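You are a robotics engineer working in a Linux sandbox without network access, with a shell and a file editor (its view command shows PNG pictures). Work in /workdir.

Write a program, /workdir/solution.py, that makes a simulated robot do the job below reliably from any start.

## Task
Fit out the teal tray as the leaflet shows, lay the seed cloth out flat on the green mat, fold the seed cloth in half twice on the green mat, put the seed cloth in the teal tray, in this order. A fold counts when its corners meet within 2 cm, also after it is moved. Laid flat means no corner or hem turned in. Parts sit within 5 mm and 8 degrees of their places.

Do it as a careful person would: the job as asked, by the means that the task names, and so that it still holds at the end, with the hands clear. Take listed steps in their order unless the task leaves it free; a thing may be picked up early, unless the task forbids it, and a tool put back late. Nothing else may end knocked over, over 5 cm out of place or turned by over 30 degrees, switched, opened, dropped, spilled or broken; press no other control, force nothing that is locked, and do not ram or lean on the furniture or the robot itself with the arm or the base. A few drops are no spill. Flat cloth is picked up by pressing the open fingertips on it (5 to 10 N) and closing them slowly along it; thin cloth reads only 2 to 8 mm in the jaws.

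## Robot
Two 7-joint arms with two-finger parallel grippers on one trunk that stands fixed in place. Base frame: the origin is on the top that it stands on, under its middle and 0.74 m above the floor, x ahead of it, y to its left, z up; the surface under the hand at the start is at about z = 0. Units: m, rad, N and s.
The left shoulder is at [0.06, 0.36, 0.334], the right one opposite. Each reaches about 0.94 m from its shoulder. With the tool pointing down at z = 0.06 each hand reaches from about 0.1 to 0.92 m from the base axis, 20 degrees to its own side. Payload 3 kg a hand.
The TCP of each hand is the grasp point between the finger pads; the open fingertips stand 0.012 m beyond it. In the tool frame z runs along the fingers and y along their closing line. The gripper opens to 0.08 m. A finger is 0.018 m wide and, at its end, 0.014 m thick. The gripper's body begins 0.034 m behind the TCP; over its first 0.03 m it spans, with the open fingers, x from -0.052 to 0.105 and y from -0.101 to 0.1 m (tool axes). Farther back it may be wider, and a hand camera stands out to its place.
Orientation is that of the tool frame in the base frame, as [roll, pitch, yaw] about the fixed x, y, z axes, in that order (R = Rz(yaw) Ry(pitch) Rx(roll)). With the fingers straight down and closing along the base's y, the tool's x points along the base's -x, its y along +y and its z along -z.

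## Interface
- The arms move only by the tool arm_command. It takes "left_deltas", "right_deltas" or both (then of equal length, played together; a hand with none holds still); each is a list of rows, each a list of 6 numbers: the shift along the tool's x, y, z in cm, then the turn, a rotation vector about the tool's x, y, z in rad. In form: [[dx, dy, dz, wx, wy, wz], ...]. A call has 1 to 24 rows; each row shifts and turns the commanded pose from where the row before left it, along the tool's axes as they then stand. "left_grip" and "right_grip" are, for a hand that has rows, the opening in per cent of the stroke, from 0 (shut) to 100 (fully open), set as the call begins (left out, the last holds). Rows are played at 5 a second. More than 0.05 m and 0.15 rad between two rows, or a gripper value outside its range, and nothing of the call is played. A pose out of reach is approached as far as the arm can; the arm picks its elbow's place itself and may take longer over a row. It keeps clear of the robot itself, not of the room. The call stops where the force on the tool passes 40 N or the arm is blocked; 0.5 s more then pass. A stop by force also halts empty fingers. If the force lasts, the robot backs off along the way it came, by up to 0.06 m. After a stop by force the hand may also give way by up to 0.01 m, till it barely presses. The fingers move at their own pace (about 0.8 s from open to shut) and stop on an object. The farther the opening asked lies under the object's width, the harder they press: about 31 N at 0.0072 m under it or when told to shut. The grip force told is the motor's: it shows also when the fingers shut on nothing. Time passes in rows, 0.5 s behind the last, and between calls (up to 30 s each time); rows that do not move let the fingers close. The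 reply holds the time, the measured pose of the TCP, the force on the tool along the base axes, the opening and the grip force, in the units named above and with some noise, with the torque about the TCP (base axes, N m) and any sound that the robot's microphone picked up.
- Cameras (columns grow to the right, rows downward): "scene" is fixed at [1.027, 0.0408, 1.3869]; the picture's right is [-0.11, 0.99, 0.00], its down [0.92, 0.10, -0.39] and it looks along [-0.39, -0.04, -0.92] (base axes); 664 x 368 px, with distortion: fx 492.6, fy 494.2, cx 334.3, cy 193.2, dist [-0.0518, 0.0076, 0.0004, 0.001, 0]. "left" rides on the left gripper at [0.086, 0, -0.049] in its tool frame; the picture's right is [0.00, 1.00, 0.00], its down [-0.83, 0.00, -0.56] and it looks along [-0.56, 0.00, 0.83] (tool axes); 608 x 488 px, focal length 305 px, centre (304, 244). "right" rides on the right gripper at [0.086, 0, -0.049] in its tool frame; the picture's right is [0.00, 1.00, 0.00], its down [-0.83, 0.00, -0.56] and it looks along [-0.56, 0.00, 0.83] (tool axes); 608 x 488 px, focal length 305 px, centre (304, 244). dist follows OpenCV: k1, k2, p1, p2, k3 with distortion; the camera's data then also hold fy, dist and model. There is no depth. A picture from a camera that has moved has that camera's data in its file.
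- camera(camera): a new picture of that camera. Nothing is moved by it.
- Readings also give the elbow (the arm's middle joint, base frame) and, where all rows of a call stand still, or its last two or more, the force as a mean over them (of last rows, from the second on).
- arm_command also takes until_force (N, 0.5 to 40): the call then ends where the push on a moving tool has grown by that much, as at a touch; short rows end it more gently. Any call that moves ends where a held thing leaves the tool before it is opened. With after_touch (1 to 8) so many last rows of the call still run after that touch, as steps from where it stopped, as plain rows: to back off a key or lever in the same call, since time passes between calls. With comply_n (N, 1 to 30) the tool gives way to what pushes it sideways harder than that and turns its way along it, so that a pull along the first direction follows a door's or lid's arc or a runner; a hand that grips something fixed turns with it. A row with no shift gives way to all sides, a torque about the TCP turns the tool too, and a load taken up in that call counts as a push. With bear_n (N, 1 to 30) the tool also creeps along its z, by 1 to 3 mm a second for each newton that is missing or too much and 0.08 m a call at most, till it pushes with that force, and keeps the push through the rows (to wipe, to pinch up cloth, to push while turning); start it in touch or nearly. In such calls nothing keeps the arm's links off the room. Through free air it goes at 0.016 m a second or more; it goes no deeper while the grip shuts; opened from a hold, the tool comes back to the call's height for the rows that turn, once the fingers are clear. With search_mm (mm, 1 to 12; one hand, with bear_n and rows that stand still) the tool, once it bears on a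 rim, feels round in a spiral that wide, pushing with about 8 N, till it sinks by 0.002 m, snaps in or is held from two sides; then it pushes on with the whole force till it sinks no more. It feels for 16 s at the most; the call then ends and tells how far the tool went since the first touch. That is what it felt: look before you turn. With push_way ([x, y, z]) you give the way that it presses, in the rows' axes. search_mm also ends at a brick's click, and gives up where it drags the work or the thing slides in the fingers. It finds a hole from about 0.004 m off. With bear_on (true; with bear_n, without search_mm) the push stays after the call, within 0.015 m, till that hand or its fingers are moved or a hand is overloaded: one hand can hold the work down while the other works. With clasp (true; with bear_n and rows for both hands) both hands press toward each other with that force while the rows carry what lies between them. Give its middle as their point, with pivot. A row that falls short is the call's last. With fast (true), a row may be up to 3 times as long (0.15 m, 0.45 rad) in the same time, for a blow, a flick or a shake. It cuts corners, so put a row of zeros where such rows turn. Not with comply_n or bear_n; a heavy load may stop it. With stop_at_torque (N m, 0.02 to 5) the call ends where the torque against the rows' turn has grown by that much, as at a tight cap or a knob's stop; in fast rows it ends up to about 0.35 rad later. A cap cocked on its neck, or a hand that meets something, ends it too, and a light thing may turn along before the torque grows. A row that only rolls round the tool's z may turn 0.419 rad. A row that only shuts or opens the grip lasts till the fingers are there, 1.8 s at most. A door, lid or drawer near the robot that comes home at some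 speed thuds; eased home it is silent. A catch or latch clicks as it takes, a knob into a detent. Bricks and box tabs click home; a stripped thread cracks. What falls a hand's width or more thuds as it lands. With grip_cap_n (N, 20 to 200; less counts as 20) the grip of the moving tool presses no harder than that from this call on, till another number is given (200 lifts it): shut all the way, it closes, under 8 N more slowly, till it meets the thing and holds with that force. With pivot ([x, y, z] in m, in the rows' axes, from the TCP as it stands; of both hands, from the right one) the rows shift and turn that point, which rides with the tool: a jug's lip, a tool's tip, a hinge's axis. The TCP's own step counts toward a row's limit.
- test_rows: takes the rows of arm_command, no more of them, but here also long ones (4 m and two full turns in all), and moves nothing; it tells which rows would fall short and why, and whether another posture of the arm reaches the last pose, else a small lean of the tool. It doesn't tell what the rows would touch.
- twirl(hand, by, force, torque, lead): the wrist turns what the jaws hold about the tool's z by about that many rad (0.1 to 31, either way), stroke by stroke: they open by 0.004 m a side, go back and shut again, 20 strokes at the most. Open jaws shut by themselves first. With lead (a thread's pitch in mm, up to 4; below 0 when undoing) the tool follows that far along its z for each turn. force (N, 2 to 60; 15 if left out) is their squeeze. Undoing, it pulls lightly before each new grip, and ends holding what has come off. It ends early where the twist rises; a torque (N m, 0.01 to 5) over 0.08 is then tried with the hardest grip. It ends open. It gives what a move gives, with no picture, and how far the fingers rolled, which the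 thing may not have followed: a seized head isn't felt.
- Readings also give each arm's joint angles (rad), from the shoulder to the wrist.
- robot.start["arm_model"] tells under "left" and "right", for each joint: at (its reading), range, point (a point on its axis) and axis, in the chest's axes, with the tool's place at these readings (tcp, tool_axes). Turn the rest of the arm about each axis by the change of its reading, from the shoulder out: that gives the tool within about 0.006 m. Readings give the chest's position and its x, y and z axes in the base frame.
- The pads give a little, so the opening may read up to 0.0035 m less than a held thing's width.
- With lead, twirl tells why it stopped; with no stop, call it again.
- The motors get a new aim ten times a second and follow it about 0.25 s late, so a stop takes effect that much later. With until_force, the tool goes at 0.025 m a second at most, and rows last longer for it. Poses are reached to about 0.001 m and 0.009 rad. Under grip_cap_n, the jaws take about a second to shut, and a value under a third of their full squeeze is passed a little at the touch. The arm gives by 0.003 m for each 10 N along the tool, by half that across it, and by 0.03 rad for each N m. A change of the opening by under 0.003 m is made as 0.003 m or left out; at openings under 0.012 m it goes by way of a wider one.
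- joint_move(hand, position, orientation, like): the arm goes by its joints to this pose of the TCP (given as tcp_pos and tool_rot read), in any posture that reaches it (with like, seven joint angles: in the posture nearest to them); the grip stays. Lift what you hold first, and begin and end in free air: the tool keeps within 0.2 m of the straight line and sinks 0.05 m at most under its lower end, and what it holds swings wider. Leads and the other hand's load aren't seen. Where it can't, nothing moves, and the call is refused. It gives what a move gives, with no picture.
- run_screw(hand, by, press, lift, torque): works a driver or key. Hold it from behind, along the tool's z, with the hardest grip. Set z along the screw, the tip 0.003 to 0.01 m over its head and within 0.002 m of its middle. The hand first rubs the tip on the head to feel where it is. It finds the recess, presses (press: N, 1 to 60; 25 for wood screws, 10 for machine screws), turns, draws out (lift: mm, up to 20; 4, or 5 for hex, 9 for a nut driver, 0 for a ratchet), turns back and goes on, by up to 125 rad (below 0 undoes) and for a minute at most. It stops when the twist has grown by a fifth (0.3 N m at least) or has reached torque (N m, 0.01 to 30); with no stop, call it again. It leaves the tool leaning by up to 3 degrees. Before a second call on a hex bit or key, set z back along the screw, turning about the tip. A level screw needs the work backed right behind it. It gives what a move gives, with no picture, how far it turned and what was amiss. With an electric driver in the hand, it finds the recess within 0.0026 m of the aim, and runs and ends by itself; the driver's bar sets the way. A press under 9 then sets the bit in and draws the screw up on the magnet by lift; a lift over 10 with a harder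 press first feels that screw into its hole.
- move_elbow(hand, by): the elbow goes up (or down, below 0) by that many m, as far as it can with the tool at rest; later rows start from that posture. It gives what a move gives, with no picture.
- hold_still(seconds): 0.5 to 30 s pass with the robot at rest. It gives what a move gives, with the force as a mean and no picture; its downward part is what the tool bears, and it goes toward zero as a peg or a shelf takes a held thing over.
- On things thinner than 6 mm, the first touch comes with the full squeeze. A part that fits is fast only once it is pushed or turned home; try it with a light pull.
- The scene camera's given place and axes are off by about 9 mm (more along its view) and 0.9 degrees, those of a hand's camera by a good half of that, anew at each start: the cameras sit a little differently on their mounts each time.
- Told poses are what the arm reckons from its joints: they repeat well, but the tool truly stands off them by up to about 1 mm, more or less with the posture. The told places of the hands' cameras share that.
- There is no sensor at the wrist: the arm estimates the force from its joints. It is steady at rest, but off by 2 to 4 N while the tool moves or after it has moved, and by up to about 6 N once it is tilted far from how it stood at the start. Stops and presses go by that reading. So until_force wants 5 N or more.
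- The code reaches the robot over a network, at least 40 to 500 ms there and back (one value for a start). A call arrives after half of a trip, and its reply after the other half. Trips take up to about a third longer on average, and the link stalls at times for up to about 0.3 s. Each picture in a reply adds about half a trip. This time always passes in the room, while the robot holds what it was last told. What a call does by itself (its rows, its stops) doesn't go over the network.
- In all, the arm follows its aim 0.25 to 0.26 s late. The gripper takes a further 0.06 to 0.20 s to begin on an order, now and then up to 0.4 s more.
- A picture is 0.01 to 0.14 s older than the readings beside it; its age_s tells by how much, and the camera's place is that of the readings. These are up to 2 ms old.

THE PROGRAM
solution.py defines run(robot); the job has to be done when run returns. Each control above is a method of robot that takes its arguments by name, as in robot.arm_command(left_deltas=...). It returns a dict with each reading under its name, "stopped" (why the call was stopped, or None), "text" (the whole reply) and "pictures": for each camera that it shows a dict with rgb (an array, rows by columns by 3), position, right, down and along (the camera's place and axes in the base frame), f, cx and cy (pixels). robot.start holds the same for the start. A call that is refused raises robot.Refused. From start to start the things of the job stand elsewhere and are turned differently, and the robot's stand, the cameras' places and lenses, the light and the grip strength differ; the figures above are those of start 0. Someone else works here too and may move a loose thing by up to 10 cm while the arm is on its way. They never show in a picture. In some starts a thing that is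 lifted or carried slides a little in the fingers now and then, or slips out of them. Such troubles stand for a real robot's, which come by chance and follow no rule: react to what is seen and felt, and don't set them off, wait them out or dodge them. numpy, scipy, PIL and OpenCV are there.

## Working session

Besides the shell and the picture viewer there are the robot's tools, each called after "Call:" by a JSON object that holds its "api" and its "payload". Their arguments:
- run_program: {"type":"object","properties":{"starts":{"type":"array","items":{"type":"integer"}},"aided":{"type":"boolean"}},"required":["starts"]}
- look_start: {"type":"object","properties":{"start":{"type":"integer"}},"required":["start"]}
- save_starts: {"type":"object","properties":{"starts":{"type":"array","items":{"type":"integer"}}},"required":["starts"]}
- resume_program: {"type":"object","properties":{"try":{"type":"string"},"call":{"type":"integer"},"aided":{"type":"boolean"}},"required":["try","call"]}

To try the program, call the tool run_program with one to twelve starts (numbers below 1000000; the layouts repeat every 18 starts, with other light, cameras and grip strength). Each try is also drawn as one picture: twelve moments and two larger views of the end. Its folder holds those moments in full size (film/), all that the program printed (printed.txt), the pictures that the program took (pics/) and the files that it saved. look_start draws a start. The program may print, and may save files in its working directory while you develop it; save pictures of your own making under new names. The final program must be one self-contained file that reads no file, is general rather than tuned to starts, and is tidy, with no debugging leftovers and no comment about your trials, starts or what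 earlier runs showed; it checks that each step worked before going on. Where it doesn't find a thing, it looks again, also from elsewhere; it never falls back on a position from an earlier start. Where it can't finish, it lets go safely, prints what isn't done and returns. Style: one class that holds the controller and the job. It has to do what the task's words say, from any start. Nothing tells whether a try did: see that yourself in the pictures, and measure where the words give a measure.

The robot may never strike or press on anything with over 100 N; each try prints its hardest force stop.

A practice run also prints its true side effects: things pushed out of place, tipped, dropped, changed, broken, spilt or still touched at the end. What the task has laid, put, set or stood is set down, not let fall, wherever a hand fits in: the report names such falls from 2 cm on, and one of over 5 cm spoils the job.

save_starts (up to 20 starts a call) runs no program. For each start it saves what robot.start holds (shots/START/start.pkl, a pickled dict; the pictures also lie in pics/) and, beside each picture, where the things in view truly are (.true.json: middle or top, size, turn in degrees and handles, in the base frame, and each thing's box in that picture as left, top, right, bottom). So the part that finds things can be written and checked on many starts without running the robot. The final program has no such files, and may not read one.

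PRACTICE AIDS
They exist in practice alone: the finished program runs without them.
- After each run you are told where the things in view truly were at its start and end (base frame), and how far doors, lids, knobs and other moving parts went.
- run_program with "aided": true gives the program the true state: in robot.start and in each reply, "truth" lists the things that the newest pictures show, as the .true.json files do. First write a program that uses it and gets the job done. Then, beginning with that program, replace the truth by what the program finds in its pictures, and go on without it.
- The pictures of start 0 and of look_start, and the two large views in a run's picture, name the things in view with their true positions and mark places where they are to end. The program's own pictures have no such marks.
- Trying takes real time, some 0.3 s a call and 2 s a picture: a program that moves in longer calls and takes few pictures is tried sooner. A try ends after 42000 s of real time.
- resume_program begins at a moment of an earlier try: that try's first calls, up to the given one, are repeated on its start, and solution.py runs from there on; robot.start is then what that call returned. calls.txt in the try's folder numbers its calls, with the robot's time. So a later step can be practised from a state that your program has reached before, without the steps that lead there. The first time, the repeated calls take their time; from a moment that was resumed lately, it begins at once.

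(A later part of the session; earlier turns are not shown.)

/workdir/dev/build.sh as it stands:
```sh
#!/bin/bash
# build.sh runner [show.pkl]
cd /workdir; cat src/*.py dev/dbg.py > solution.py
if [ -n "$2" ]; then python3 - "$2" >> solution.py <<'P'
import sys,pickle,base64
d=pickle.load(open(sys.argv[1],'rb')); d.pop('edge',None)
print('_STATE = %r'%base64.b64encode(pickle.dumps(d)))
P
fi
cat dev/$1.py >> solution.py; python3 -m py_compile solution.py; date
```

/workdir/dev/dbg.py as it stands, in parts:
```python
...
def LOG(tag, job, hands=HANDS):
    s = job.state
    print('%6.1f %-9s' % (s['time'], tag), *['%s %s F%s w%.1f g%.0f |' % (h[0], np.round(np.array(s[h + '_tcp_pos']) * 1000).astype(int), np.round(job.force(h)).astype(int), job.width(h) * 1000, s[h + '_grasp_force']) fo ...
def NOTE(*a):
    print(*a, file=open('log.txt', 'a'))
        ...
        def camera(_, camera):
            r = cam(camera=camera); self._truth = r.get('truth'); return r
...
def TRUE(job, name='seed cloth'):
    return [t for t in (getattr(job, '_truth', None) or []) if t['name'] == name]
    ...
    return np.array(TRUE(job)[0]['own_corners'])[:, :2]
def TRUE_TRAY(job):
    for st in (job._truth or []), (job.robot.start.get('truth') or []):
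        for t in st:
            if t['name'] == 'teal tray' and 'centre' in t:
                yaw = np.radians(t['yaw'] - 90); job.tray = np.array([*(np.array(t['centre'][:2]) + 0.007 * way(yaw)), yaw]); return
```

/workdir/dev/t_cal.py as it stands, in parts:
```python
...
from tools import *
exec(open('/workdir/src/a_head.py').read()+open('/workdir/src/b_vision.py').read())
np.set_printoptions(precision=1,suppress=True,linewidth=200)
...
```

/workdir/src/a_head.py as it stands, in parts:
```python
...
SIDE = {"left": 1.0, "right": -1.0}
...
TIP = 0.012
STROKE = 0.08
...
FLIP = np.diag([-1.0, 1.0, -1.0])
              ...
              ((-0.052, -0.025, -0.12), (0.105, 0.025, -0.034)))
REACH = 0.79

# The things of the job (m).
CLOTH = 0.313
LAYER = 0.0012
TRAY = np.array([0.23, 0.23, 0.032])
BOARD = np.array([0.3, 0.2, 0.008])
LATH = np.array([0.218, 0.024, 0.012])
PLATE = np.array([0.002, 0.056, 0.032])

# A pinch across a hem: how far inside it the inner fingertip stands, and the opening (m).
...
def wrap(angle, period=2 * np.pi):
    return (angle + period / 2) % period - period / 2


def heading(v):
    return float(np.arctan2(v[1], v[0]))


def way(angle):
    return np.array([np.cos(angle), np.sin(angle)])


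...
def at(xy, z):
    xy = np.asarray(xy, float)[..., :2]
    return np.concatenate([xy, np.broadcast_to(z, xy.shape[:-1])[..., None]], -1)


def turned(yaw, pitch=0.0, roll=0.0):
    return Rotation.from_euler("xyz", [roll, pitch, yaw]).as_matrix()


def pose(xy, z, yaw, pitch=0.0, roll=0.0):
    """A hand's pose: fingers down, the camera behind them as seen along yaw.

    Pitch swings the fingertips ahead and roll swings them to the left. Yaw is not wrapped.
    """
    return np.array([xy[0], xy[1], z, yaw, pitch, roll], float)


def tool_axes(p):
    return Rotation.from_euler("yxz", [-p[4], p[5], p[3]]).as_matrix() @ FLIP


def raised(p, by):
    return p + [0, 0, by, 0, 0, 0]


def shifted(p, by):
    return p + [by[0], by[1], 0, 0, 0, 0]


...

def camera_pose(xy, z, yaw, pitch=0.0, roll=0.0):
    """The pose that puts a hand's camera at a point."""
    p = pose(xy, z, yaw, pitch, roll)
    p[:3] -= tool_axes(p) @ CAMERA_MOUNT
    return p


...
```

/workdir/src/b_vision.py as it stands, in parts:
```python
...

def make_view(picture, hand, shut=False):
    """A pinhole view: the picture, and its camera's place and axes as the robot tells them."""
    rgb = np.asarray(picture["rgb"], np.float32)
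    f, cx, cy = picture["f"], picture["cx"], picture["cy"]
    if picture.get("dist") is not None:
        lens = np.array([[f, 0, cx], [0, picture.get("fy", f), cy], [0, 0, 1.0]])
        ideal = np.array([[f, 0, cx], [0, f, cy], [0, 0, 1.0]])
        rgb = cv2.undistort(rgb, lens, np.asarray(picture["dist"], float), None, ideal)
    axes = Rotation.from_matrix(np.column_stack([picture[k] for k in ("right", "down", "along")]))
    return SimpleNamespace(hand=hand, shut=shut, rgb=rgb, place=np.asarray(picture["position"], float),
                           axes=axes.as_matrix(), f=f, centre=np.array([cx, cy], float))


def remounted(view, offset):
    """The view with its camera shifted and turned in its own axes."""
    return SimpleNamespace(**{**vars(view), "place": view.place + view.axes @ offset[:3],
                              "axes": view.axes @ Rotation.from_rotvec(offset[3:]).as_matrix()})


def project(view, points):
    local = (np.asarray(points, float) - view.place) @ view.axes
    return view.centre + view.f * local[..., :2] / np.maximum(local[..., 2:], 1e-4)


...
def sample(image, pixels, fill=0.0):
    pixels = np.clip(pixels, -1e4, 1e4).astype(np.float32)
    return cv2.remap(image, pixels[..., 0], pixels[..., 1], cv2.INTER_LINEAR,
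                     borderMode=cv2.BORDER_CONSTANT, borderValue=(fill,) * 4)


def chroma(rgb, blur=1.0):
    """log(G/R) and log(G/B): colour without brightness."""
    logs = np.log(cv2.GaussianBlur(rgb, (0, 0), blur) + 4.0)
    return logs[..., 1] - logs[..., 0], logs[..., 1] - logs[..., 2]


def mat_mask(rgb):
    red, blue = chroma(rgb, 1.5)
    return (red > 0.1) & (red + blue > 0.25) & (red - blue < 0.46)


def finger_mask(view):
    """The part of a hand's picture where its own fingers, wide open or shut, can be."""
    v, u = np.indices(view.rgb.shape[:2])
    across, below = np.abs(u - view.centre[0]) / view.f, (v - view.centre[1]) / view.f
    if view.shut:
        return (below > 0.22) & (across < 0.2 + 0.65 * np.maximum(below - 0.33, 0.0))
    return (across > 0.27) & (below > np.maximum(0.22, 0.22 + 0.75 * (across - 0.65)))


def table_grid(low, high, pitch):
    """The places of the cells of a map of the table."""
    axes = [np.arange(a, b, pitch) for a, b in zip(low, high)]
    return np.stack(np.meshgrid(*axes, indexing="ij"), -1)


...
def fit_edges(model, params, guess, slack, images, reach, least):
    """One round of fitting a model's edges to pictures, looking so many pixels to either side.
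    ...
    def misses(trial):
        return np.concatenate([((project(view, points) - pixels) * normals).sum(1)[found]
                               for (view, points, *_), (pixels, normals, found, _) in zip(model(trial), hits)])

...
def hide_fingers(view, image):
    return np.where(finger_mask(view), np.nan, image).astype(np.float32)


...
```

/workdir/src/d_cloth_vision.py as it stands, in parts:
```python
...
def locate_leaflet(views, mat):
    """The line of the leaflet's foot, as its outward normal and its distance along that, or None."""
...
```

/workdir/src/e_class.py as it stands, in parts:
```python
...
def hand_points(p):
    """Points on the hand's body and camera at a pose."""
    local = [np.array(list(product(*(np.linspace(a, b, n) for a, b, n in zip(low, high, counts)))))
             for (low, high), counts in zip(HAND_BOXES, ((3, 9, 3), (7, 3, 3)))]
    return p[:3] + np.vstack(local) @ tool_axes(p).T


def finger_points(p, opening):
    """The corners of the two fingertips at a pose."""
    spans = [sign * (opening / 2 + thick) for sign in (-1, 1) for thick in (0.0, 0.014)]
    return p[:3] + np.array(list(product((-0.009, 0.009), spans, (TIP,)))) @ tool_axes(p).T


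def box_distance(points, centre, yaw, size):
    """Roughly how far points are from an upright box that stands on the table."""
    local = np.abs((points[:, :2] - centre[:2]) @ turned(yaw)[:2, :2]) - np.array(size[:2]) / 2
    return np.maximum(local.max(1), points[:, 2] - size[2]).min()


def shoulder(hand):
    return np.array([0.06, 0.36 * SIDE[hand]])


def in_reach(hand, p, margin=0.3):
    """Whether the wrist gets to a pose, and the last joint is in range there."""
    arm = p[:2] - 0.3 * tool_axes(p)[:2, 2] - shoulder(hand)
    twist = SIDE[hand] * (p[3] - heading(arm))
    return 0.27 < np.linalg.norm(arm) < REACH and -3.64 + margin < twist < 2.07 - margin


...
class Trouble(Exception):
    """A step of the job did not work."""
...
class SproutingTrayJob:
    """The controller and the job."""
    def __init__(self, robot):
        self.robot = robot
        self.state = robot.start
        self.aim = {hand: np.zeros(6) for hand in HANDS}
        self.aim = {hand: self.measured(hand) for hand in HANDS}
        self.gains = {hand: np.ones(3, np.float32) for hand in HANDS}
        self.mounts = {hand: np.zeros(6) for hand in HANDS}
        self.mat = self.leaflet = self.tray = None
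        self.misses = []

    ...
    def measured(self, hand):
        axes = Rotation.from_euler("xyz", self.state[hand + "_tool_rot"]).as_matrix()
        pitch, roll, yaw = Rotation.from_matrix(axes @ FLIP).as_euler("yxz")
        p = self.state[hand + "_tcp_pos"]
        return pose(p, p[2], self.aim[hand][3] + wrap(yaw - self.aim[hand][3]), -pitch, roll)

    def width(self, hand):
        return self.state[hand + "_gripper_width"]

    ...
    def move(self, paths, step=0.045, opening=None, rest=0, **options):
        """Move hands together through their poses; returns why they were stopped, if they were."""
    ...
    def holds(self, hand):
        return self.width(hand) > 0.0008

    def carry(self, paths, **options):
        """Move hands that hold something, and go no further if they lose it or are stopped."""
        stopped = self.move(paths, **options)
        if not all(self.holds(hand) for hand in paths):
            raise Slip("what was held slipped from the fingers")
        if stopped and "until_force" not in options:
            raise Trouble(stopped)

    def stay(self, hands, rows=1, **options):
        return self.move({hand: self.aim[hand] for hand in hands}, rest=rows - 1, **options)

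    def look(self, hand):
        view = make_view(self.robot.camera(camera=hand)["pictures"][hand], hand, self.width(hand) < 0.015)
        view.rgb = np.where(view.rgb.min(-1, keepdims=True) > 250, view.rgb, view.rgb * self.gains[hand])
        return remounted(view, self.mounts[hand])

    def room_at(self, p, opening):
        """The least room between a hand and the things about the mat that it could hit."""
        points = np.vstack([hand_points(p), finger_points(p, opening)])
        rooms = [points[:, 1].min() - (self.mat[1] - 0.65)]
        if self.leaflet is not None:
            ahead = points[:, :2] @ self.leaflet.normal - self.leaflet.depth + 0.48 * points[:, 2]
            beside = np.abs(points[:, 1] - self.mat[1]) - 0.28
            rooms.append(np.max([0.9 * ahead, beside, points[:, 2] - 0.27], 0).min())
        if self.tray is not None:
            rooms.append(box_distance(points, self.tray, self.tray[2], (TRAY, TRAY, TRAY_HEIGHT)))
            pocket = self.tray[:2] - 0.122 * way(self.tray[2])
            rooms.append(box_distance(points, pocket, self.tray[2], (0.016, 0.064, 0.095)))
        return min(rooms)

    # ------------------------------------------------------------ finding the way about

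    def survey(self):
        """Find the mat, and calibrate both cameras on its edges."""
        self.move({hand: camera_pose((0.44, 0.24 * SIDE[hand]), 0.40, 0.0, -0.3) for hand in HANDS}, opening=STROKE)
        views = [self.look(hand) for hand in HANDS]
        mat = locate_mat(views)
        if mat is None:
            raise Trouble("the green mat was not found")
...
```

View /workdir/v/a.png

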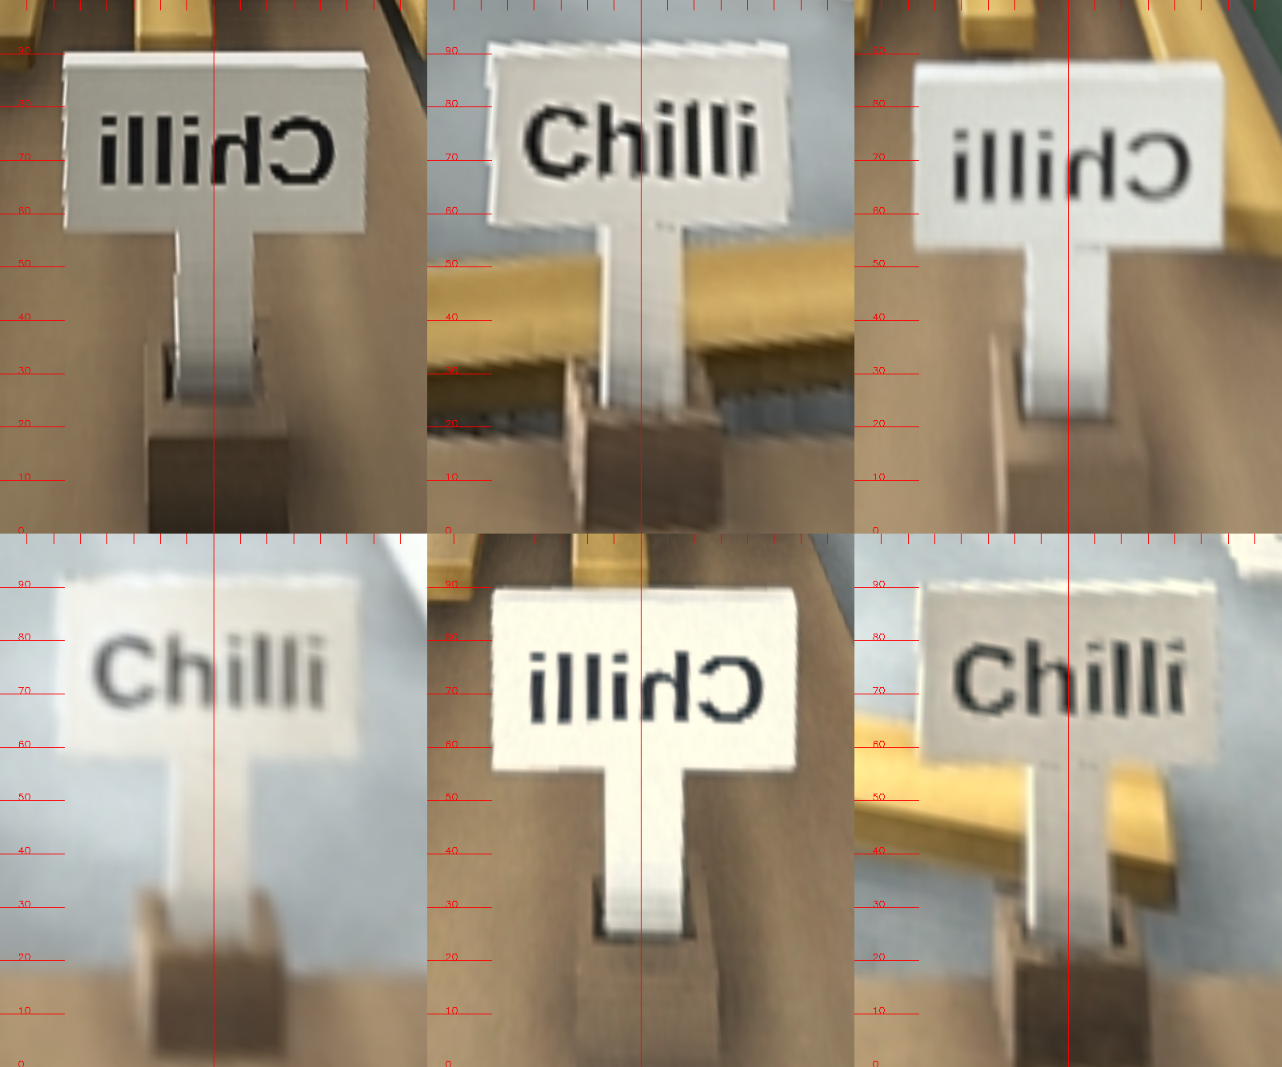

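```bash
cd /workdir; python3 - <<'P'
s=open('src/a_head.py').read()
s=s.replace('''TRAY = np.array([0.23, 0.23, 0.032])
BOARD = np.array([0.3, 0.2, 0.008])
LATH = np.array([0.218, 0.024, 0.012])
PLATE = np.array([0.002, 0.056, 0.032])
''','''TRAY = np.array([0.229, 0.229, 0.031])
TRAY_FLOOR = 0.004
SLOTS = (0.078, 0.026, -0.026, -0.078)
POCKET = np.array([-0.1218, 0.0])
BOARD = np.array([0.3, 0.2, 0.008])
RIBS = (-0.04, 0.1)
HOLDER = np.array([-0.1395, 0.03])
LATH = np.array([0.218, 0.024, 0.012])
PLATE = np.array([0.002, 0.056, 0.032])
STAKE = np.array([0.002, 0.014, 0.05])
PLATE_HEIGHT = STAKE[2] + PLATE[2] / 2
''')
s=s.replace('''def camera_pose(''','''def beside(place, offset, z):
    """The upright place at an offset in a thing's own level axes."""
    return pose(place[:2] + turned(place[3])[:2, :2] @ offset, z, place[3])


def bringing(held, goal):
    """The hand's pose that has a thing at a goal, given the thing's place in the hand's upright axes."""
    p = pose(goal, goal[2], goal[3] - held[3], held[4] - goal[4], goal[5])
    p[:3] -= tool_axes(p) @ FLIP @ held[:3]
    return p


def camera_pose(''')
open('src/a_head.py','w').write(s)

s=open('src/b_vision.py').read()
s=s.replace("def make_view(picture, hand, shut=False):","def make_view(picture, hand, opening):").replace("hand=hand, shut=shut,","hand=hand, opening=opening,")
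old=s[s.index('def finger_mask('):s.index('def table_grid(')]
s=s.replace(old,'''def finger_mask(view):
    """The part of a hand's picture where its own fingers can be."""
    v, u = np.indices(view.rgb.shape[:2])
    below = (v - view.centre[1]) / view.f
    rise = ramp(below, 0.3, 0.8)
    aside = np.abs(u - view.centre[0]) / view.f * (0.095 - 0.045 * rise) - view.opening / 2
    return (below > 0.22) & (aside > -0.017) & (aside < 0.022 + 0.008 * rise)


''')
s=s.replace('''def project(view''','''def seen_from_hand(view, p):
    """The view in the upright axes of a hand at a pose."""
    axes = tool_axes(p) @ FLIP
    return SimpleNamespace(**{**vars(view), "place": (view.place - p[:3]) @ axes, "axes": axes.T @ view.axes})


def project(view''')
open('src/b_vision.py','w').write(s)
s=open('src/a_head.py').read()
s=s.replace('''def heading(v)''','''def ramp(values, low, high):
    return np.clip((values - low) / (high - low), 0, 1)


def heading(v)''')
open('src/a_head.py','w').write(s)
P
cat > src/c_parts_vision.py <<'P'
# ---------------------------------------------------------------- the tray and its parts
# A thing's place is [x, y, z, yaw, pitch, roll] of its middle; a label's is that of its plate.

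FIXED = 1e-5


def tealness(view):
    red, blue = chroma(view.rgb, 0.8)
    return hide_fingers(view, ramp(red - blue, 0.15, 0.6))


def yellowness(view):
    red, blue = chroma(view.rgb, 0.8)
    return hide_fingers(view, np.clip(blue, 0.15, 0.6) * ramp(red, 0.1, 0.02))


def brownness(view):
    red, blue = chroma(view.rgb, 0.8)
    return hide_fingers(view, ramp(blue - red, 0.2, 0.36))


def whiteness(view):
    logs = np.log(cv2.GaussianBlur(view.rgb, (0, 0), 0.7) + 4)
    return 2 * logs.min(-1) - logs.max(-1)


def mean_map(views, images, grid, z):
    """What the views show, on average, on a level plane."""
    maps = np.array([sample(image, project(view, at(grid, z)), np.nan) for view, image in zip(views, images)])
    return (np.nansum(maps, 0) / np.maximum(np.isfinite(maps).sum(0), 1)).astype(np.float32)


def covered(cells, yaw, size, pitch):
    return ramp(size[:2] / 2 - np.abs(cells @ turned(yaw)[:2, :2]), -pitch / 2, pitch / 2).prod(-1).astype(np.float32)


def find_box(maps, grid, size, degrees):
    """The rectangle that holds most in one of some level maps ({z: map}): its mean there, and its place."""
    pitch = grid[1, 0, 0] - grid[0, 0, 0]
    reach = np.ceil(np.hypot(*size[:2]) / 2 / pitch) * pitch
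    cells = table_grid((-reach, -reach), (reach + pitch / 2,) * 2, pitch)
    found = []
    for yaw in np.radians(np.arange(-degrees, degrees, 3)):
        kernel = covered(cells, yaw, size, pitch)
        for z, level in maps.items():
            scores = cv2.filter2D(level, -1, kernel / kernel.sum(), borderType=cv2.BORDER_CONSTANT)
            found.append((scores.max(), pose(grid.reshape(-1, 2)[scores.argmax()], z, yaw)))
    return max(found, key=lambda option: option[0])


def box_edges(eye, size, inset=0.003, middle=(0.0, 0.0, 0.0), tops_only=False):
    """Points, tangents and outward ways along the edges that make a box's outline, in its thing's axes."""
    parts = [np.zeros((3, 0, 3))]
    for i, a, b in product(range(3), (-1, 1), (-1, 1)):
        along, first, second = np.roll(np.eye(3), -i, 0) * [[1], [a], [b]]
        shows = [(eye - middle) @ normal > size @ np.abs(normal) / 2 for normal in (first, second)]
        if shows[0] != shows[1] and size[i] > 2 * inset and (not tops_only or (first + second)[2] > 0):
            steps = np.linspace(-1, 1, int(np.clip(size[i] / 0.004, 6, 30)))[:, None] * (size[i] / 2 - inset)
            parts.append(np.broadcast_arrays(middle + steps * along + (first + second) * size / 2, along, first + second))
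    return np.concatenate(parts, 1)


def fit_thing(edges_from, views, images, guess, slack, reaches, least):
    """The place at which a thing's outline fits the pictures, and the share of it that fits."""
    place = guess = np.array(guess, float)
    for reach in reaches:
        edges = [edges_from((view.place - place[:3]) @ turned(*place[3:])) for view in views]

        def model(trial):
            axes = turned(*trial[3:]).T
            return [(view, points @ axes + trial[:3], *(ways @ axes)) for view, (points, *ways) in zip(views, edges)]

        place, share = fit_edges(model, place, guess, slack, images, reach, least)
    return place, share


def fit_tray(views, guess):
    return fit_thing(lambda eye: box_edges(eye, TRAY, 0.02, tops_only=True), views, [tealness(view) for view in views],
                     guess, [0.01, 0.01, FIXED, 0.05, FIXED, FIXED], (14, 6, 3, 2), 0.15)


def fit_lath(views, images, guess, slack, reaches=(10, 5, 3, 2)):
    return fit_thing(lambda eye: box_edges(eye, LATH), views, images, guess, slack, reaches, 0.05)


def fit_label(views, guess, slack, reaches):
    def edges_from(eye):
        return np.concatenate([box_edges(eye, PLATE), box_edges(eye, STAKE, 0.002, (0.0, 0.0, STAKE[2] / 2 - PLATE_HEIGHT))], 1)

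    return fit_thing(edges_from, views, [whiteness(view) for view in views], guess, slack, reaches, 0.15)


def locate_tray(views, grid):
    """The tray's place, or None."""
    teal = mean_map(views, [tealness(view) for view in views], grid, 0.025)
    score, guess = find_box({TRAY[2] / 2: teal}, grid, TRAY, 45)
    place, share = fit_tray(views, guess)
    return place if score > 0.25 and share > 0.4 else None


def locate_board(views, grid):
    """The place of the board that the parts come on, or None."""
    images = [brownness(view) for view in views]
    score, guess = find_box({BOARD[2] / 2: mean_map(views, images, grid, BOARD[2])}, grid, BOARD, 90)
    place, _ = fit_thing(lambda eye: box_edges(eye, BOARD, 0.01), views, images, guess,
                         [0.005, 0.005, FIXED, 0.03, FIXED, FIXED], (8, 3), 0.2)
    return place if score > 0.5 else None


def locate_laths(views, grid, allowed):
    """The places of up to four laths, the clearest first."""
    images = [yellowness(view) for view in views]
    maps = {z: allowed * mean_map(views, [ramp(image, 0.3, 0.45) for image in images], grid, z) for z in (0.008, 0.022, 0.036)}
    laths = []
    for _ in range(4):
        score, guess = find_box(maps, grid, LATH, 90)
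        if score < 0.22:
            break
        fits = [fit_lath(views, images, [*guess[:5], roll], [0.01, 0.01, 0.008, 0.05, 0.06, 0.3])
                for roll in (0.0, -0.7, 0.7, np.pi / 2)]
        place, share = max(fits, key=lambda fit: fit[1] - 0.06 * abs(np.sin(fit[0][5])))
        if share > 0.3:
            laths.append(np.append(place[:5], wrap(place[5], np.pi)))
        left = 1 - covered(grid - guess[:2], guess[3], LATH + 0.022, 0.004)
        maps = {z: level * left for z, level in maps.items()}
    return laths


def lath_ends(lath):
    return lath[:3] + np.outer([-1, 1], turned(*lath[3:])[:, 0]) * LATH[0] / 2


def slot_of(lath, tray):
    """The slot that a lath sits in, or None."""
    ends = (lath_ends(lath) - at(tray, TRAY_FLOOR + LATH[2] / 2)) @ turned(tray[3])
    slot = min(SLOTS, key=lambda across: abs(across - ends[:, 1].mean()))
    seated = np.abs(ends[:, 1] - slot).max() < 0.004 and abs(ends[:, 0].mean()) < 0.008 and ends[:, 2].max() < 0.006
    return slot if seated and abs(lath[5]) < 0.5 else None


P
python3 - <<'P'
s=open('/workdir/src/e_class.py').read()
old=s[s.index('def box_distance('):s.index('def shoulder(')]
s=s.replace(old,'''def beyond_box(points, place, size):
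    """Roughly how far points are beside an upright box."""
    return (np.abs((points[:, :2] - place[:2]) @ turned(place[3])[:2, :2]) - np.array(size[:2]) / 2).max(1)


''')
s=s.replace("self.mat = self.leaflet = self.tray = None\n","self.mat = self.leaflet = self.tray = self.board = self.label = self.clearance = None\n        self.laths = []\n")
s=s.replace("hand, self.width(hand) < 0.015)","hand, self.width(hand))")
old=s[s.index('    def room_at('):s.index('    # ------------------------------------------------------------ finding')]
s=s.replace(old,'''    def boxes(self, skip=None):
        """The rigid things on the table, as places and sizes of boxes that stand on it."""
        boxes = [(lath, (*LATH[:2], lath_ends(lath)[:, 2].max() + LATH[2] / 2)) for lath in self.laths if lath is not skip]
        if self.board is not None:
            boxes += [(self.board, BOARD)] + [(beside(self.board, (x, 0.0), 0.0), (0.008, BOARD[1], 0.016)) for x in RIBS]
        if self.tray is not None:
            boxes += [(self.tray, (*TRAY[:2], TRAY_FLOOR)), (beside(self.tray, POCKET, 0.0), (0.014, 0.026, 0.034))]
            for sign in (-1, 1):
                boxes += [(beside(self.tray, (0.113 * sign, 0.0), 0.0), (0.004, *TRAY[1:])),
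                          (beside(self.tray, (0.0, 0.113 * sign), 0.0), (TRAY[0], 0.004, TRAY[2]))]
        if self.label is not None and self.label is not skip:
            boxes.append((self.label, (0.01, PLATE[1], self.label[2] + PLATE[2] / 2)))
        return boxes

    def room_at(self, p, opening=None, skip=None):
        """The least room between a hand and the rigid things; its fingers count if an opening is given."""
        points = hand_points(p) if opening is None else np.vstack([hand_points(p), finger_points(p, opening)])
        rooms = [points[:, 1].min() - (self.mat[1] - 0.65)]
        if self.leaflet is not None:
            ahead = points[:, :2] @ self.leaflet.normal - self.leaflet.depth + 0.48 * points[:, 2]
            aside = np.abs(points[:, 1] - self.mat[1]) - 0.28
            rooms.append(np.max([0.9 * ahead, aside, points[:, 2] - 0.27], 0).min())
        rooms += [np.maximum(beyond_box(points, place, size), points[:, 2] - size[2]).min() for place, size in self.boxes(skip)]
        return min(rooms)

''')
open('/workdir/src/e_class.py','w').write(s)
P
cat > src/f_parts.py <<'P'
        self.leaflet = locate_leaflet([self.corrected(view) for view in views[2:4]], self.mat)

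    def table(self, pitch=0.004):
        return table_grid((0.16, self.mat[1] - 0.64), (self.mat[0] + 0.27, self.mat[1] + 0.56), pitch)

    def look_round(self, wider=0.0):
        """Find the tray, the board, the laths and the free part of the mat, from three sides."""
        self.rise(HANDS)
        views = []
        for x, aside, z, yaw, pitch in ((0.41, 0.38, 0.33, 0.4, -0.2), (0.5, 0.47, 0.33, 1.57, -0.15), (0.66, 0.32, 0.31, 2.8, -0.1)):
            self.move({hand: camera_pose((x, self.mat[1] + (aside - wider) * SIDE[hand]), z + wider / 2, -yaw * SIDE[hand], pitch)
                       for hand in HANDS}, opening=STROKE)
            views += [self.look(hand) for hand in HANDS]
        grid = self.table()
        allowed = np.ones(grid.shape[:2], np.float32)
        if self.leaflet is not None:
            allowed[(grid @ self.leaflet.normal < self.leaflet.depth) & (np.abs(grid[..., 1] - self.mat[1]) < 0.24)] = 0
        self.tray = locate_tray(views[0::2], grid)
        self.board = locate_board(views[1::2], grid[:-15])
        self.laths = locate_laths(views, grid, allowed)
        green = np.any([sample(mat_mask(view.rgb).astype(np.float32), project(view, at(grid, 0.0))) > 0.5 for view in views], 0)
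        taken = (covered(grid - self.mat[:2], self.mat[2], np.full(2, self.mat[3] - 0.02), 0.004) > 0.5) & ~green
        self.clearance = 0.004 * cv2.distanceTransform((~taken).astype(np.uint8), cv2.DIST_L2, 3)
        PARTS(self)

    def see_tray(self, hand, yaw):
        """Find the tray afresh from above; returns the view."""
        for z in (0.26, 0.36):
            self.travel(hand, camera_pose(self.tray[:2] - 0.085 * way(self.tray[3]), z, self.tray[3] + yaw, -0.25))
            view = self.look(hand)
            tray = locate_tray([view], self.table())
            if tray is not None:
                moved, self.tray = np.linalg.norm((tray - self.tray)[:2]), tray
                TRAYERR(self)
                if moved < 0.02:
                    return view
        raise Trouble("the tray was not found")

    def tray_stayed(self, hand):
        """Whether the tray is still where it was seen."""
        tray, share = fit_tray([self.look(hand)], self.tray)
        NOTE('   stayed', np.round((tray - self.tray)[[0, 1, 3]] * 1000, 1), round(share, 2))
        return share > 0.35 and np.linalg.norm((tray - self.tray)[:2]) < 0.005

    # ------------------------------------------------------------ moving rigid things

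    def rise(self, hands):
        low = {hand: raised(self.aim[hand], SAFE_HEIGHT - self.aim[hand][2]) for hand in hands
               if self.aim[hand][2] < SAFE_HEIGHT - 0.03}
        if low:
            self.move(low, step=0.03)

    def travel(self, hand, goal):
        """Take one hand to a pose by a way that is clear of the table's things, and park the other."""
        other, start = OTHER[hand], self.aim[hand]
        holding = self.width(hand) < STROKE - 0.01 and self.state[hand + "_grasp_force"] > 5
        self.rise([other])
        parked = pose((0.5, self.mat[1] + SIDE[other] * 0.53 + 0.03), 0.38, -0.3 * SIDE[other])
        if np.linalg.norm(self.aim[other] - parked) > 0.02:
            self.move({other: parked})
        ends = [raised(p, max(SAFE_HEIGHT - p[2], 0.0)) for p in (start, goal)]
        path = [ends[0], *(shifted(p, (max(0.46 - p[0], 0.0), 0.0)) for p in ends), ends[1], goal]
        if np.linalg.norm((goal - start)[:2]) < 0.12 and min(start[2], goal[2]) > 0.1:
            path = [goal]
        path = [p for p, before in zip(path, [start] + path) if np.linalg.norm(p - before) > 1e-4] or [goal]
        (self.carry if holding else self.move)({hand: path}, step=0.035, rest=1)

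    def lower(self, hand, goal, clear):
        """Bring a hand down to a pose, feeling its way over the last stretch; returns by how much it fell short."""
        if self.aim[hand][2] > goal[2] + clear + 0.002 and self.move({hand: raised(goal, clear)}, step=0.02):
            return clear
        self.move({hand: goal}, step=0.005, until_force=7)
        LOG('lowered', self, [hand])
        return self.measured(hand)[2] - goal[2]

    def release(self, hand, opening):
        self.stay([hand], 1, opening=opening)
        self.move({hand: shifted(raised(self.aim[hand], 0.06), -0.06 * tool_axes(self.aim[hand])[:2, 2])}, step=0.02)

    # ------------------------------------------------------------ the laths

    def lath_grips(self, hand, lath, offsets):
        """The ways in which a hand can take a lath, the best first; an offset puts its middle ahead of the fingers."""
        grips, boxes = [], self.boxes(lath)
        for turns, offset, opening in product(range(-2, 3), offsets, (0.046, 0.039, 0.032)):
            place = pose(lath, lath[2], lath[3] + turns * np.pi, lath[4] * (-1) ** turns)
            p = bringing(pose((offset, 0.0), 0.0, 0.0), place)
            if not in_reach(hand, p):
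                continue
            tips = finger_points(p, opening)
            tips = np.vstack([tips, (tips[:8] + tips[8:]) / 2]) if len(tips) > 8 else np.vstack([tips, (tips[:4] + tips[4:]) / 2])
            floor = max([0.001] + [size[2] for box, size in boxes if beyond_box(tips, box, size).min() < 0.0025])
            depth = min(p[2] - floor - 0.0015, 0.003)
            bite = depth + (0.006 if abs(lath[5]) < 0.25 else 0.003 if abs(lath[5]) < 1.0 else 0.009)
            p[2] += TIP - depth
            missed = sum(np.linalg.norm((miss - p)[:2]) < 0.012 for miss in self.misses)
            if self.room_at(p, skip=lath) > 0.008 and self.room_at(raised(p, 0.1), STROKE) > 0.008 and bite > 0.001:
                worth = 100 * bite + 10 * opening - 2 * abs(offset) - 0.05 * abs(p[3] + SIDE[hand] * 0.9) - 0.4 * missed
                grips.append(SimpleNamespace(pose=p, opening=opening, bite=bite, worth=worth,
                                             held=pose((offset, 0.0), depth - TIP, 0.0)))
        return sorted(grips, key=lambda grip: -grip.worth)

    def seating_grips(self, lath):
        """The grips with which the left hand can put a lath straight into the tray."""
        grips = self.lath_grips("left", lath, (0.04,)) if abs(lath[5]) < 0.3 and abs(lath[4]) < 0.04 else []
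        return [grip for grip in grips if grip.bite > 0.007 and np.linalg.norm(grip.pose[:2] - shoulder("left")) < 0.75]

    def take_lath(self, hand, lath, grip):
        """Take a lath, after a last look at it from just above."""
        self.move({hand: self.aim[hand]}, opening=STROKE)
        self.travel(hand, raised(grip.pose, 0.1))
        view = self.look(hand)
        now, share = fit_lath([view], [yellowness(view)], lath, [0.01, 0.01, FIXED, 0.05, FIXED, FIXED], (16, 8, 4, 2))
        NOTE('   hover', hand, np.round((now - lath)[[0, 1, 3]] * 1000, 1), round(share, 2), 'bite %.1f open %.0f s %.0f' % (grip.bite * 1000, grip.opening * 1000, grip.held[0] * 1000))
        if share < 0.2:
            raise Trouble("the lath is no longer where it was seen")
        goal = shifted(grip.pose, now - lath) + [0, 0, 0, now[3] - lath[3], 0, 0]
        goal[:2] += (turned(now[3] - lath[3]) - np.eye(3))[:2, :2] @ (grip.pose - lath)[:2]
        self.stay([hand], 1, opening=grip.opening)
        short = self.lower(hand, goal, 0.025)
        if short < grip.bite - 0.0015:
            self.stay([hand], 1, opening=0.0)
            LOG('shut', self, [hand])
            self.move({hand: raised(self.aim[hand], 0.008)}, step=0.004)
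            if 0.008 < self.width(hand) < 0.029:
                self.laths = [other for other in self.laths if other is not lath]
                self.carry({hand: raised(self.aim[hand], 0.06)}, step=0.02)
                LOG('lifted', self, [hand])
                return grip.held - [0, 0, max(short, 0.0), 0, 0, 0]
        self.misses.append(grip.pose)
        self.release(hand, grip.opening)
        raise Trouble("a lath could not be taken")

    def free_place(self, hand, held, roll):
        """Where on the mat a hand can lay its lath for the left hand: that place, and the hand's pose."""
        low, options = self.table()[0, 0], []
        for x, y, yaw in product(*[np.arange(-0.165, 0.17, 0.015)] * 2, np.pi / 4 * np.arange(-4, 5)):
            place = pose(self.mat[:2] + [x, y], LATH[2] / 2, yaw)
            if np.abs(lath_ends(place)[:, :2] - self.mat[:2]).max() < self.mat[3] / 2 - 0.015:
                spots = [np.linspace(*lath_ends(place), 9), np.linspace(*lath_ends(place + [0, 0, 0, np.pi / 2, 0, 0]), 9)]
                own, hands = (self.clearance[tuple(np.round((spot[:, :2] - low) / 0.004).astype(int).T)] for spot in spots)
                options.append((min(own.min(), 0.07) + 0.01 * np.minimum(hands / 0.02, 1).sum() + 0.02 * x
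                                - 0.003 * abs(yaw - self.aim[hand][3]), place))
        for _, place in sorted(options, key=lambda option: -option[0]):
            for lean in {roll, -roll}:
                p = bringing(held, place + [0, 0, 0, 0, 0, lean])
                p[2] += max(0.0, 0.004 - hand_points(p)[:, 2].min())
                lying = all(beyond_box(np.linspace(*lath_ends(place), 9), box, size).min() > 0.035 for box, size in self.boxes())
                if lying and in_reach(hand, p) and self.room_at(p) > 0.003 and self.seating_grips(place):
                    return place, p
        raise Trouble("there is no room on the mat for a lath")

    def lay_lath(self, hand, held):
        """Lay a held lath flat on the mat; returns its place. One that is held on edge is let go leaning."""
        on_edge = self.width(hand) < 0.017
        place, goal = self.free_place(hand, held, 0.62 * on_edge)
        NOTE('   stage', np.round(place, 3), np.round(goal, 3))
        self.travel(hand, raised(goal, 0.1))
        self.lower(hand, raised(goal, 0.0 if on_edge else -0.002), 0.018)
        self.release(hand, 0.044)
        return place

    def lath_in_hand(self, hand, view, held):
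        """How a lath lies in a hand, or None if its end is out of sight."""
        view = seen_from_hand(view, self.measured(hand))
        image = yellowness(view)
        points = np.linspace([-0.095, 0, 0], [-0.03, 0, 0], 131) + [0, 0, held[2]]
        yellow = sample(image, project(view, points)[None])[0] > 0.3
        if yellow[:12].any() or not yellow.any():
            return None
        guess = held + [points[yellow.argmax(), 0] + LATH[0] / 2 - held[0], 0, 0, 0, 0, 0]
        now, share = fit_lath([view], [image], guess, [0.01, 0.002, 0.01, 0.01, 0.1, FIXED], (24, 10, 5, 3))
        NOTE('   in hand', np.round(now * 1000, 1), round(share, 2))
        return now if share > 0.4 else None

    def seat_lath(self, held, slot):
        """Lower the left hand's lath into a slot."""
        hand = "left"
        for _ in range(3):
            now = self.lath_in_hand(hand, self.see_tray(hand, 0.0), held)
            if now is None:
                break
            goal = bringing(now, beside(self.tray, (0.0, slot), TRAY_FLOOR + LATH[2] / 2))
            self.carry({hand: [raised(goal, 0.12), raised(goal, 0.07)]}, step=0.025, rest=1)
            if self.tray_stayed(hand):
                short = self.lower(hand, raised(goal, -0.003), 0.04) - 0.003
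                NOTE('   short %.1f' % (short * 1000))
                if short < 0.004 and self.holds(hand):
                    self.release(hand, 0.031)
                    return
            self.carry({hand: raised(self.aim[hand], 0.05)}, step=0.02)
        self.lay_lath(hand, held)

    def bring_lath(self, loose, slot):
        """Bring the handiest of the loose laths into a slot, by way of the mat if need be."""
        direct = [(grip.worth, lath, grip) for lath in loose for grip in self.seating_grips(lath)[:1]]
        if not direct:
            options = [(grip.worth - 2 * np.linalg.norm(lath[:2] - self.mat[:2]) - np.linalg.norm(lath[:2] - shoulder(hand)), hand, lath, grip)
                       for lath in loose for hand in HANDS for grip in self.lath_grips(hand, lath, np.arange(-0.09, 0.091, 0.015))[:1]]
            if not options:
                raise Trouble("no loose lath can be reached")
            _, hand, lath, grip = max(options, key=lambda option: option[0])
            lath = self.lay_lath(hand, self.take_lath(hand, lath, grip))
            direct = [(0.0, lath, self.seating_grips(lath)[0])]
        _, lath, grip = max(direct, key=lambda option: option[0])
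        held = self.take_lath("left", lath, grip)
        if self.width("left") > 0.019:
            self.seat_lath(held, slot)
        else:
            self.lay_lath("left", held)

    def fit_laths(self):
        """Fill the tray's four slots."""
        failures = 0
        for _ in range(16):
            self.look_round(0.07 * (failures % 3))
            try:
                if self.tray is None:
                    raise Trouble("the tray was not found")
                self.label = None if self.board is None else beside(self.board, HOLDER, BOARD[2] + PLATE_HEIGHT)
                slots = [slot_of(lath, self.tray) for lath in self.laths]
                empty = [slot for slot in SLOTS if slot not in slots]
                if not empty:
                    return
                self.bring_lath([lath for lath, slot in zip(self.laths, slots) if slot is None], empty[0])
                failures = 0
            except Trouble as trouble:
                NOTE('TROUBLE', trouble)
                failures += 1
        raise Trouble("the laths are not all in their slots")

    # ------------------------------------------------------------ the label

    def take_label(self, hand):
        """Take the label by the edges of its plate; returns its place in the hand."""
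        held = pose((0.0, 0.0), -0.006, 0.0)
        self.move({hand: self.aim[hand]}, opening=STROKE)
        for height in (0.075, 0.04):
            self.travel(hand, raised(bringing(held, self.label), height))
            place, share = fit_label([self.look(hand)], self.label, [0.006, 0.006, FIXED, 0.05, 0.03, 0.02], (20, 8, 4, 2))
            NOTE('   label', np.round(place * 1000, 1), round(share, 2), TRUE(self, 'white seed label'))
            if share < 0.4:
                raise Trouble("the label was not found")
            self.label = place
        if self.lower(hand, bringing(held, place * [1, 1, 1, 1, 1, 0]), 0.03) < 0.005:
            self.stay([hand], 1, opening=0.0)
            LOG('shut', self, [hand])
            if abs(self.width(hand) - PLATE[1]) < 0.006:
                self.label = None
                self.carry({hand: raised(self.aim[hand], 0.035)}, step=0.008)
                return held
        self.release(hand, STROKE)
        raise Trouble("the label could not be taken")

    def seat_label(self, hand, held):
        """Lower a held label into the tray's pocket."""
        for attempt in range(5):
            view = seen_from_hand(self.see_tray(hand, 0.0), self.measured(hand))
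            held, share = fit_label([view], held, [0.005, FIXED, 0.005, 0.1, 0.1, 0.03], (20, 8, 4, 2))
            NOTE('   in hand', np.round(held * 1000, 1), round(share, 2))
            goal = bringing(held, beside(self.tray, POCKET, TRAY_FLOOR + PLATE_HEIGHT))
            self.carry({hand: [raised(goal, 0.09), raised(goal, 0.045)]}, step=0.025, rest=1)
            if self.tray_stayed(hand):
                short = self.lower(hand, raised(goal, -0.005), 0.045) - 0.005
                NOTE('   short %.1f' % (short * 1000))
                if short < 0.01 and self.holds(hand):
                    self.release(hand, 0.07)
                    self.label = beside(self.tray, POCKET, TRAY_FLOOR + PLATE_HEIGHT)
                    return
            self.carry({hand: raised(self.aim[hand], 0.04)}, step=0.01)
        raise Trouble("the label would not go into the pocket")

    def fit_label(self):
        pocket = beside(self.tray, POCKET, 0.0)
        hand = min(HANDS, key=lambda hand: max(np.linalg.norm(p[:2] - shoulder(hand)) for p in (pocket, self.label)))
        self.seat_label(hand, self.take_label(hand))
P
python3 - <<'P'
s=open('/workdir/src/e_class.py').read()
s=s.replace('''        view = make_view(self.robot.camera(camera=hand)["pictures"][hand], hand, self.width(hand))
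        view.rgb = np.where(view.rgb.min(-1, keepdims=True) > 250, view.rgb, view.rgb * self.gains[hand])
        return remounted(view, self.mounts[hand])
''','''        return self.corrected(make_view(self.robot.camera(camera=hand)["pictures"][hand], hand, self.width(hand)))

    def corrected(self, view):
        view.rgb = np.where(view.rgb.min(-1, keepdims=True) > 250, view.rgb, view.rgb * self.gains[view.hand])
        return remounted(view, self.mounts[view.hand])
''')
open('/workdir/src/e_class.py','w').write(s)
s=open('/workdir/src/a_head.py').read()
s=s.replace('''UP = ''','''OTHER = {"left": "right", "right": "left"}
UP = ''').replace("REACH = 0.79\n","REACH = 0.79\nSAFE_HEIGHT = 0.17\n")
open('/workdir/src/a_head.py','w').write(s)
s=open('/workdir/src/f_parts.py').read()
s=s.replace("            tips = np.vstack([tips, (tips[:8] + tips[8:]) / 2]) if len(tips) > 8 else np.vstack([tips, (tips[:4] + tips[4:]) / 2])\n","")
open('/workdir/src/f_parts.py','w').write(s)
s=open('/workdir/src/e_class.py').read()
s=s.replace('''    """The corners of the two fingertips at a pose."""
    spans = [sign * (opening / 2 + thick) for sign in (-1, 1) for thick in (0.0, 0.014)]
    return p[:3] + np.array(list(product((-0.009, 0.009), spans, (TIP,)))) @ tool_axes(p).T''','''    """Points on the ends of the two fingers at a pose."""
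    spans = [sign * (opening / 2 + thick) for sign in (-1, 1) for thick in (0.0, 0.007, 0.014)]
    return p[:3] + np.array(list(product((-0.009, 0.0, 0.009), spans, (TIP,)))) @ tool_axes(p).T''')
open('/workdir/src/e_class.py','w').write(s)
s=open('/workdir/dev/dbg.py').read()
s=s[:s.index('def TRUE_TRAY')]+'''def TRUE_TRAY(job):
    for st in (job._truth or []), (job.robot.start.get('truth') or []):
        for t in st:
            if t['name'] == 'teal tray' and 'centre' in t:
                yaw = np.radians(t['yaw'] - 90); job.tray = pose(np.array(t['centre'][:2]) + 0.007 * way(yaw), 0.0155, yaw); return
def TRAYERR(job):
    tt = [t for t in TRUE(job, 'teal tray') if 'top' in t]
    NOTE('   tray', np.round(job.tray[:2] * 1000, 1), '%.1f' % np.degrees(job.tray[3]), *[(t['top'], t['yaw']) for t in tt])
def PARTS(job):
    NOTE('%6.1f round' % job.state['time'], 'board', None if job.board is None else np.round(job.board[:4], 3), 'rt%d' % (time.time() - _T0))
    if job.tray is not None: TRAYERR(job)
    for l in job.laths: NOTE('     lath', np.round(l[:3] * 1000), np.round(np.degrees(l[3:])), None if job.tray is None else slot_of(l, job.tray))
'''
open('/workdir/dev/dbg.py','w').write(s)
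P
cat > dev/r_parts.py <<'P'

def run(robot):
    job = SproutingTrayJob(robot)
    job.survey()
    try:
        job.fit_laths()
        job.fit_label()
    except Trouble as e:
        print(e); NOTE('TROUBLE', e)
    job.travel('left', camera_pose(job.tray[:2] + [0.13, 0], 0.3, -2.9, -0.1)); job.look('left')
    NOTE(*[t for t in job._truth or [] if 'cloth' not in t['name'] and 'mat' not in t['name']], sep='\n')
P
dev/build.sh r_parts
```

```text
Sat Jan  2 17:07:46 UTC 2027
```

Call:
{"api": "run_program", "payload": {"starts": [0,4], "aided": true}}

```text
start 0: the program crashed; ended at 41 s after 28 calls; force stops 0; side effects: sprout slat is still touched; picture: runs/030_start0/film.png
truly, at the start (base frame, m): teal tray middle [0.513, 0.325, 0.016], turned 94.0 degrees; bamboo lath middle [0.463, -0.451, 0.012], turned 130.0 degrees; bamboo lath middle [0.539, -0.345, 0.022], turned 89.0 degrees; bamboo lath middle [0.54, -0.291, 0.022], turned 89.0 degrees; bamboo lath middle [0.484, -0.207, 0.01], turned -92.0 degrees; seed cloth middle [0.461, -0.041, 0.025], its own corners [[0.562, -0.03, 0.008], [0.491, -0.025, 0.001], [0.372, -0.034, 0.001], [0.482, -0.079, 0.03]], 14% lying open; green mat top [0.51, 0.005, 0.0], turned 90.0 degrees; teal tray top [0.519, 0.325, 0.016], turned 94.0 degrees; parts board middle [0.51, -0.318, 0.014], turned 89.0 degrees; leaflet middle [0.202, 0.034, 0.133], turned 77.0 degrees
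truly, at the end (base frame, m): teal tray middle [0.513, 0.325, 0.016], turned 94.0 degrees; bamboo lath middle [0.463, -0.451, 0.012], turned 130.0 degrees; bamboo lath middle [0.539, -0.345, 0.022], turned 89.0 degrees; bamboo lath middle [0.54, -0.289, 0.091], turned 89.0 degrees; bamboo lath middle [0.484, -0.207, 0.01], turned -92.0 degrees; seed cloth middle [0.461, -0.041, 0.025], its own corners [[0.562, -0.03, 0.008], [0.491, -0.025, 0.001], [0.372, -0.034, 0.001], [0.482, -0.079, 0.03]], 14% lying open; green mat top [0.51, 0.005, 0.0], turned 90.0 degrees; teal tray top [0.519, 0.325, 0.016], turned 94.0 degrees; parts board middle [0.51, -0.318, 0.014], turned 89.0 degrees
Traceback (most recent call last):
  File "solution.py", line 1432, in run
    job.fit_laths()
    ~~~~~~~~~~~~~^^
  File "solution.py", line 1014, in fit_laths
    self.bring_lath([lath for lath, slot in zip(self.laths, slots) if slot is None], empty[0])
    ~~~~~~~~~~~~~~~^^^^^^^^^^^^^^^^^^^^^^^^^^^^^^^^^^^^^^^^^^^^^^^^^^^^^^^^^^^^^^^^^^^^^^^^^^^
  File "solution.py", line 992, in bring_lath
    lath = self.lay_lath(hand, self.take_lath(hand, lath, grip))
  File "solution.py", line 945, in lay_lath
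    place, goal = self.free_place(hand, held, 0.62 * on_edge)
                  ~~~~~~~~~~~~~~~^^^^^^^^^^^^^^^^^^^^^^^^^^^^
  File "solution.py", line 930, in free_place
    own, hands = (self.clearance[tuple(np.round((spot[:, :2] - low) / 0.004).astype(int).T)] for spot in spots)
    ^^^^^^^^^^
  File "solution.py", line 930, in <genexpr>
    own, hands = (self.clearance[tuple(np.round((spot[:, :2] - low) / 0.004).astype(int).T)] for spot in spots)
                  ~~~~~~~~~~~~~~^^^^^^^^^^^^^^^^^^^^^^^^^^^^^^^^^^^^^^^^^^^^^^^^^^^^^^^^^^^^
IndexError: index 156 is out of bounds for axis 0 with size 155

start 4: the program crashed; ended at 54 s after 28 calls; force stops 0; side effects: sprout slat is still touched; picture: runs/030_start4/film.png
truly, at the start (base frame, m): teal tray middle [0.522, 0.372, 0.016], turned 94.0 degrees; bamboo lath middle [0.356, -0.233, 0.006], turned 4.0 degrees; bamboo lath middle [0.56, -0.287, 0.022], turned 90.0 degrees; bamboo lath middle [0.56, -0.233, 0.022], turned 90.0 degrees; bamboo lath middle [0.577, -0.146, 0.012], turned 175.0 degrees; white seed label middle [0.391, -0.23, 0.049], turned 90.0 degrees; seed cloth middle [0.447, 0.104, 0.026], its own corners [[0.55, 0.122, 0.013], [0.466, 0.117, 0.001], [0.357, 0.12, 0.001], [0.464, 0.063, 0.04]], 15% lying open; green mat top [0.51, 0.055, 0.0], turned 90.0 degrees; teal tray top [0.528, 0.372, 0.016], turned 94.0 degrees; parts board middle [0.53, -0.26, 0.014], turned 90.0 degrees
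truly, at the end (base frame, m): teal tray middle [0.522, 0.372, 0.016], turned 94.0 degrees; bamboo lath middle [0.356, -0.233, 0.006], turned 4.0 degrees; bamboo lath middle [0.56, -0.287, 0.022], turned 90.0 degrees; bamboo lath middle [0.56, -0.233, 0.022], turned 90.0 degrees; bamboo lath middle [0.577, -0.148, 0.08], turned -104.0 degrees; white seed label middle [0.391, -0.23, 0.049], turned 90.0 degrees; seed cloth middle [0.447, 0.104, 0.026], its own corners [[0.55, 0.122, 0.013], [0.466, 0.117, 0.001], [0.357, 0.12, 0.001], [0.464, 0.063, 0.04]], 15% lying open; green mat top [0.51, 0.055, 0.0], turned 90.0 degrees; teal tray top [0.528, 0.372, 0.016], turned 94.0 degrees; parts board middle [0.53, -0.26, 0.014], turned 90.0 degrees
Traceback (most recent call last):
  File "solution.py", line 1432, in run
    job.fit_laths()
    ~~~~~~~~~~~~~^^
  File "solution.py", line 1014, in fit_laths
    self.bring_lath([lath for lath, slot in zip(self.laths, slots) if slot is None], empty[0])
    ~~~~~~~~~~~~~~~^^^^^^^^^^^^^^^^^^^^^^^^^^^^^^^^^^^^^^^^^^^^^^^^^^^^^^^^^^^^^^^^^^^^^^^^^^^
  File "solution.py", line 992, in bring_lath
    lath = self.lay_lath(hand, self.take_lath(hand, lath, grip))
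  File "solution.py", line 945, in lay_lath
    place, goal = self.free_place(hand, held, 0.62 * on_edge)
                  ~~~~~~~~~~~~~~~^^^^^^^^^^^^^^^^^^^^^^^^^^^^
  File "solution.py", line 930, in free_place
    own, hands = (self.clearance[tuple(np.round((spot[:, :2] - low) / 0.004).astype(int).T)] for spot in spots)
    ^^^^^^^^^^
  File "solution.py", line 930, in <genexpr>
    own, hands = (self.clearance[tuple(np.round((spot[:, :2] - low) / 0.004).astype(int).T)] for spot in spots)
                  ~~~~~~~~~~~~~~^^^^^^^^^^^^^^^^^^^^^^^^^^^^^^^^^^^^^^^^^^^^^^^^^^^^^^^^^^^^
IndexError: index 156 is out of bounds for axis 0 with size 155
```

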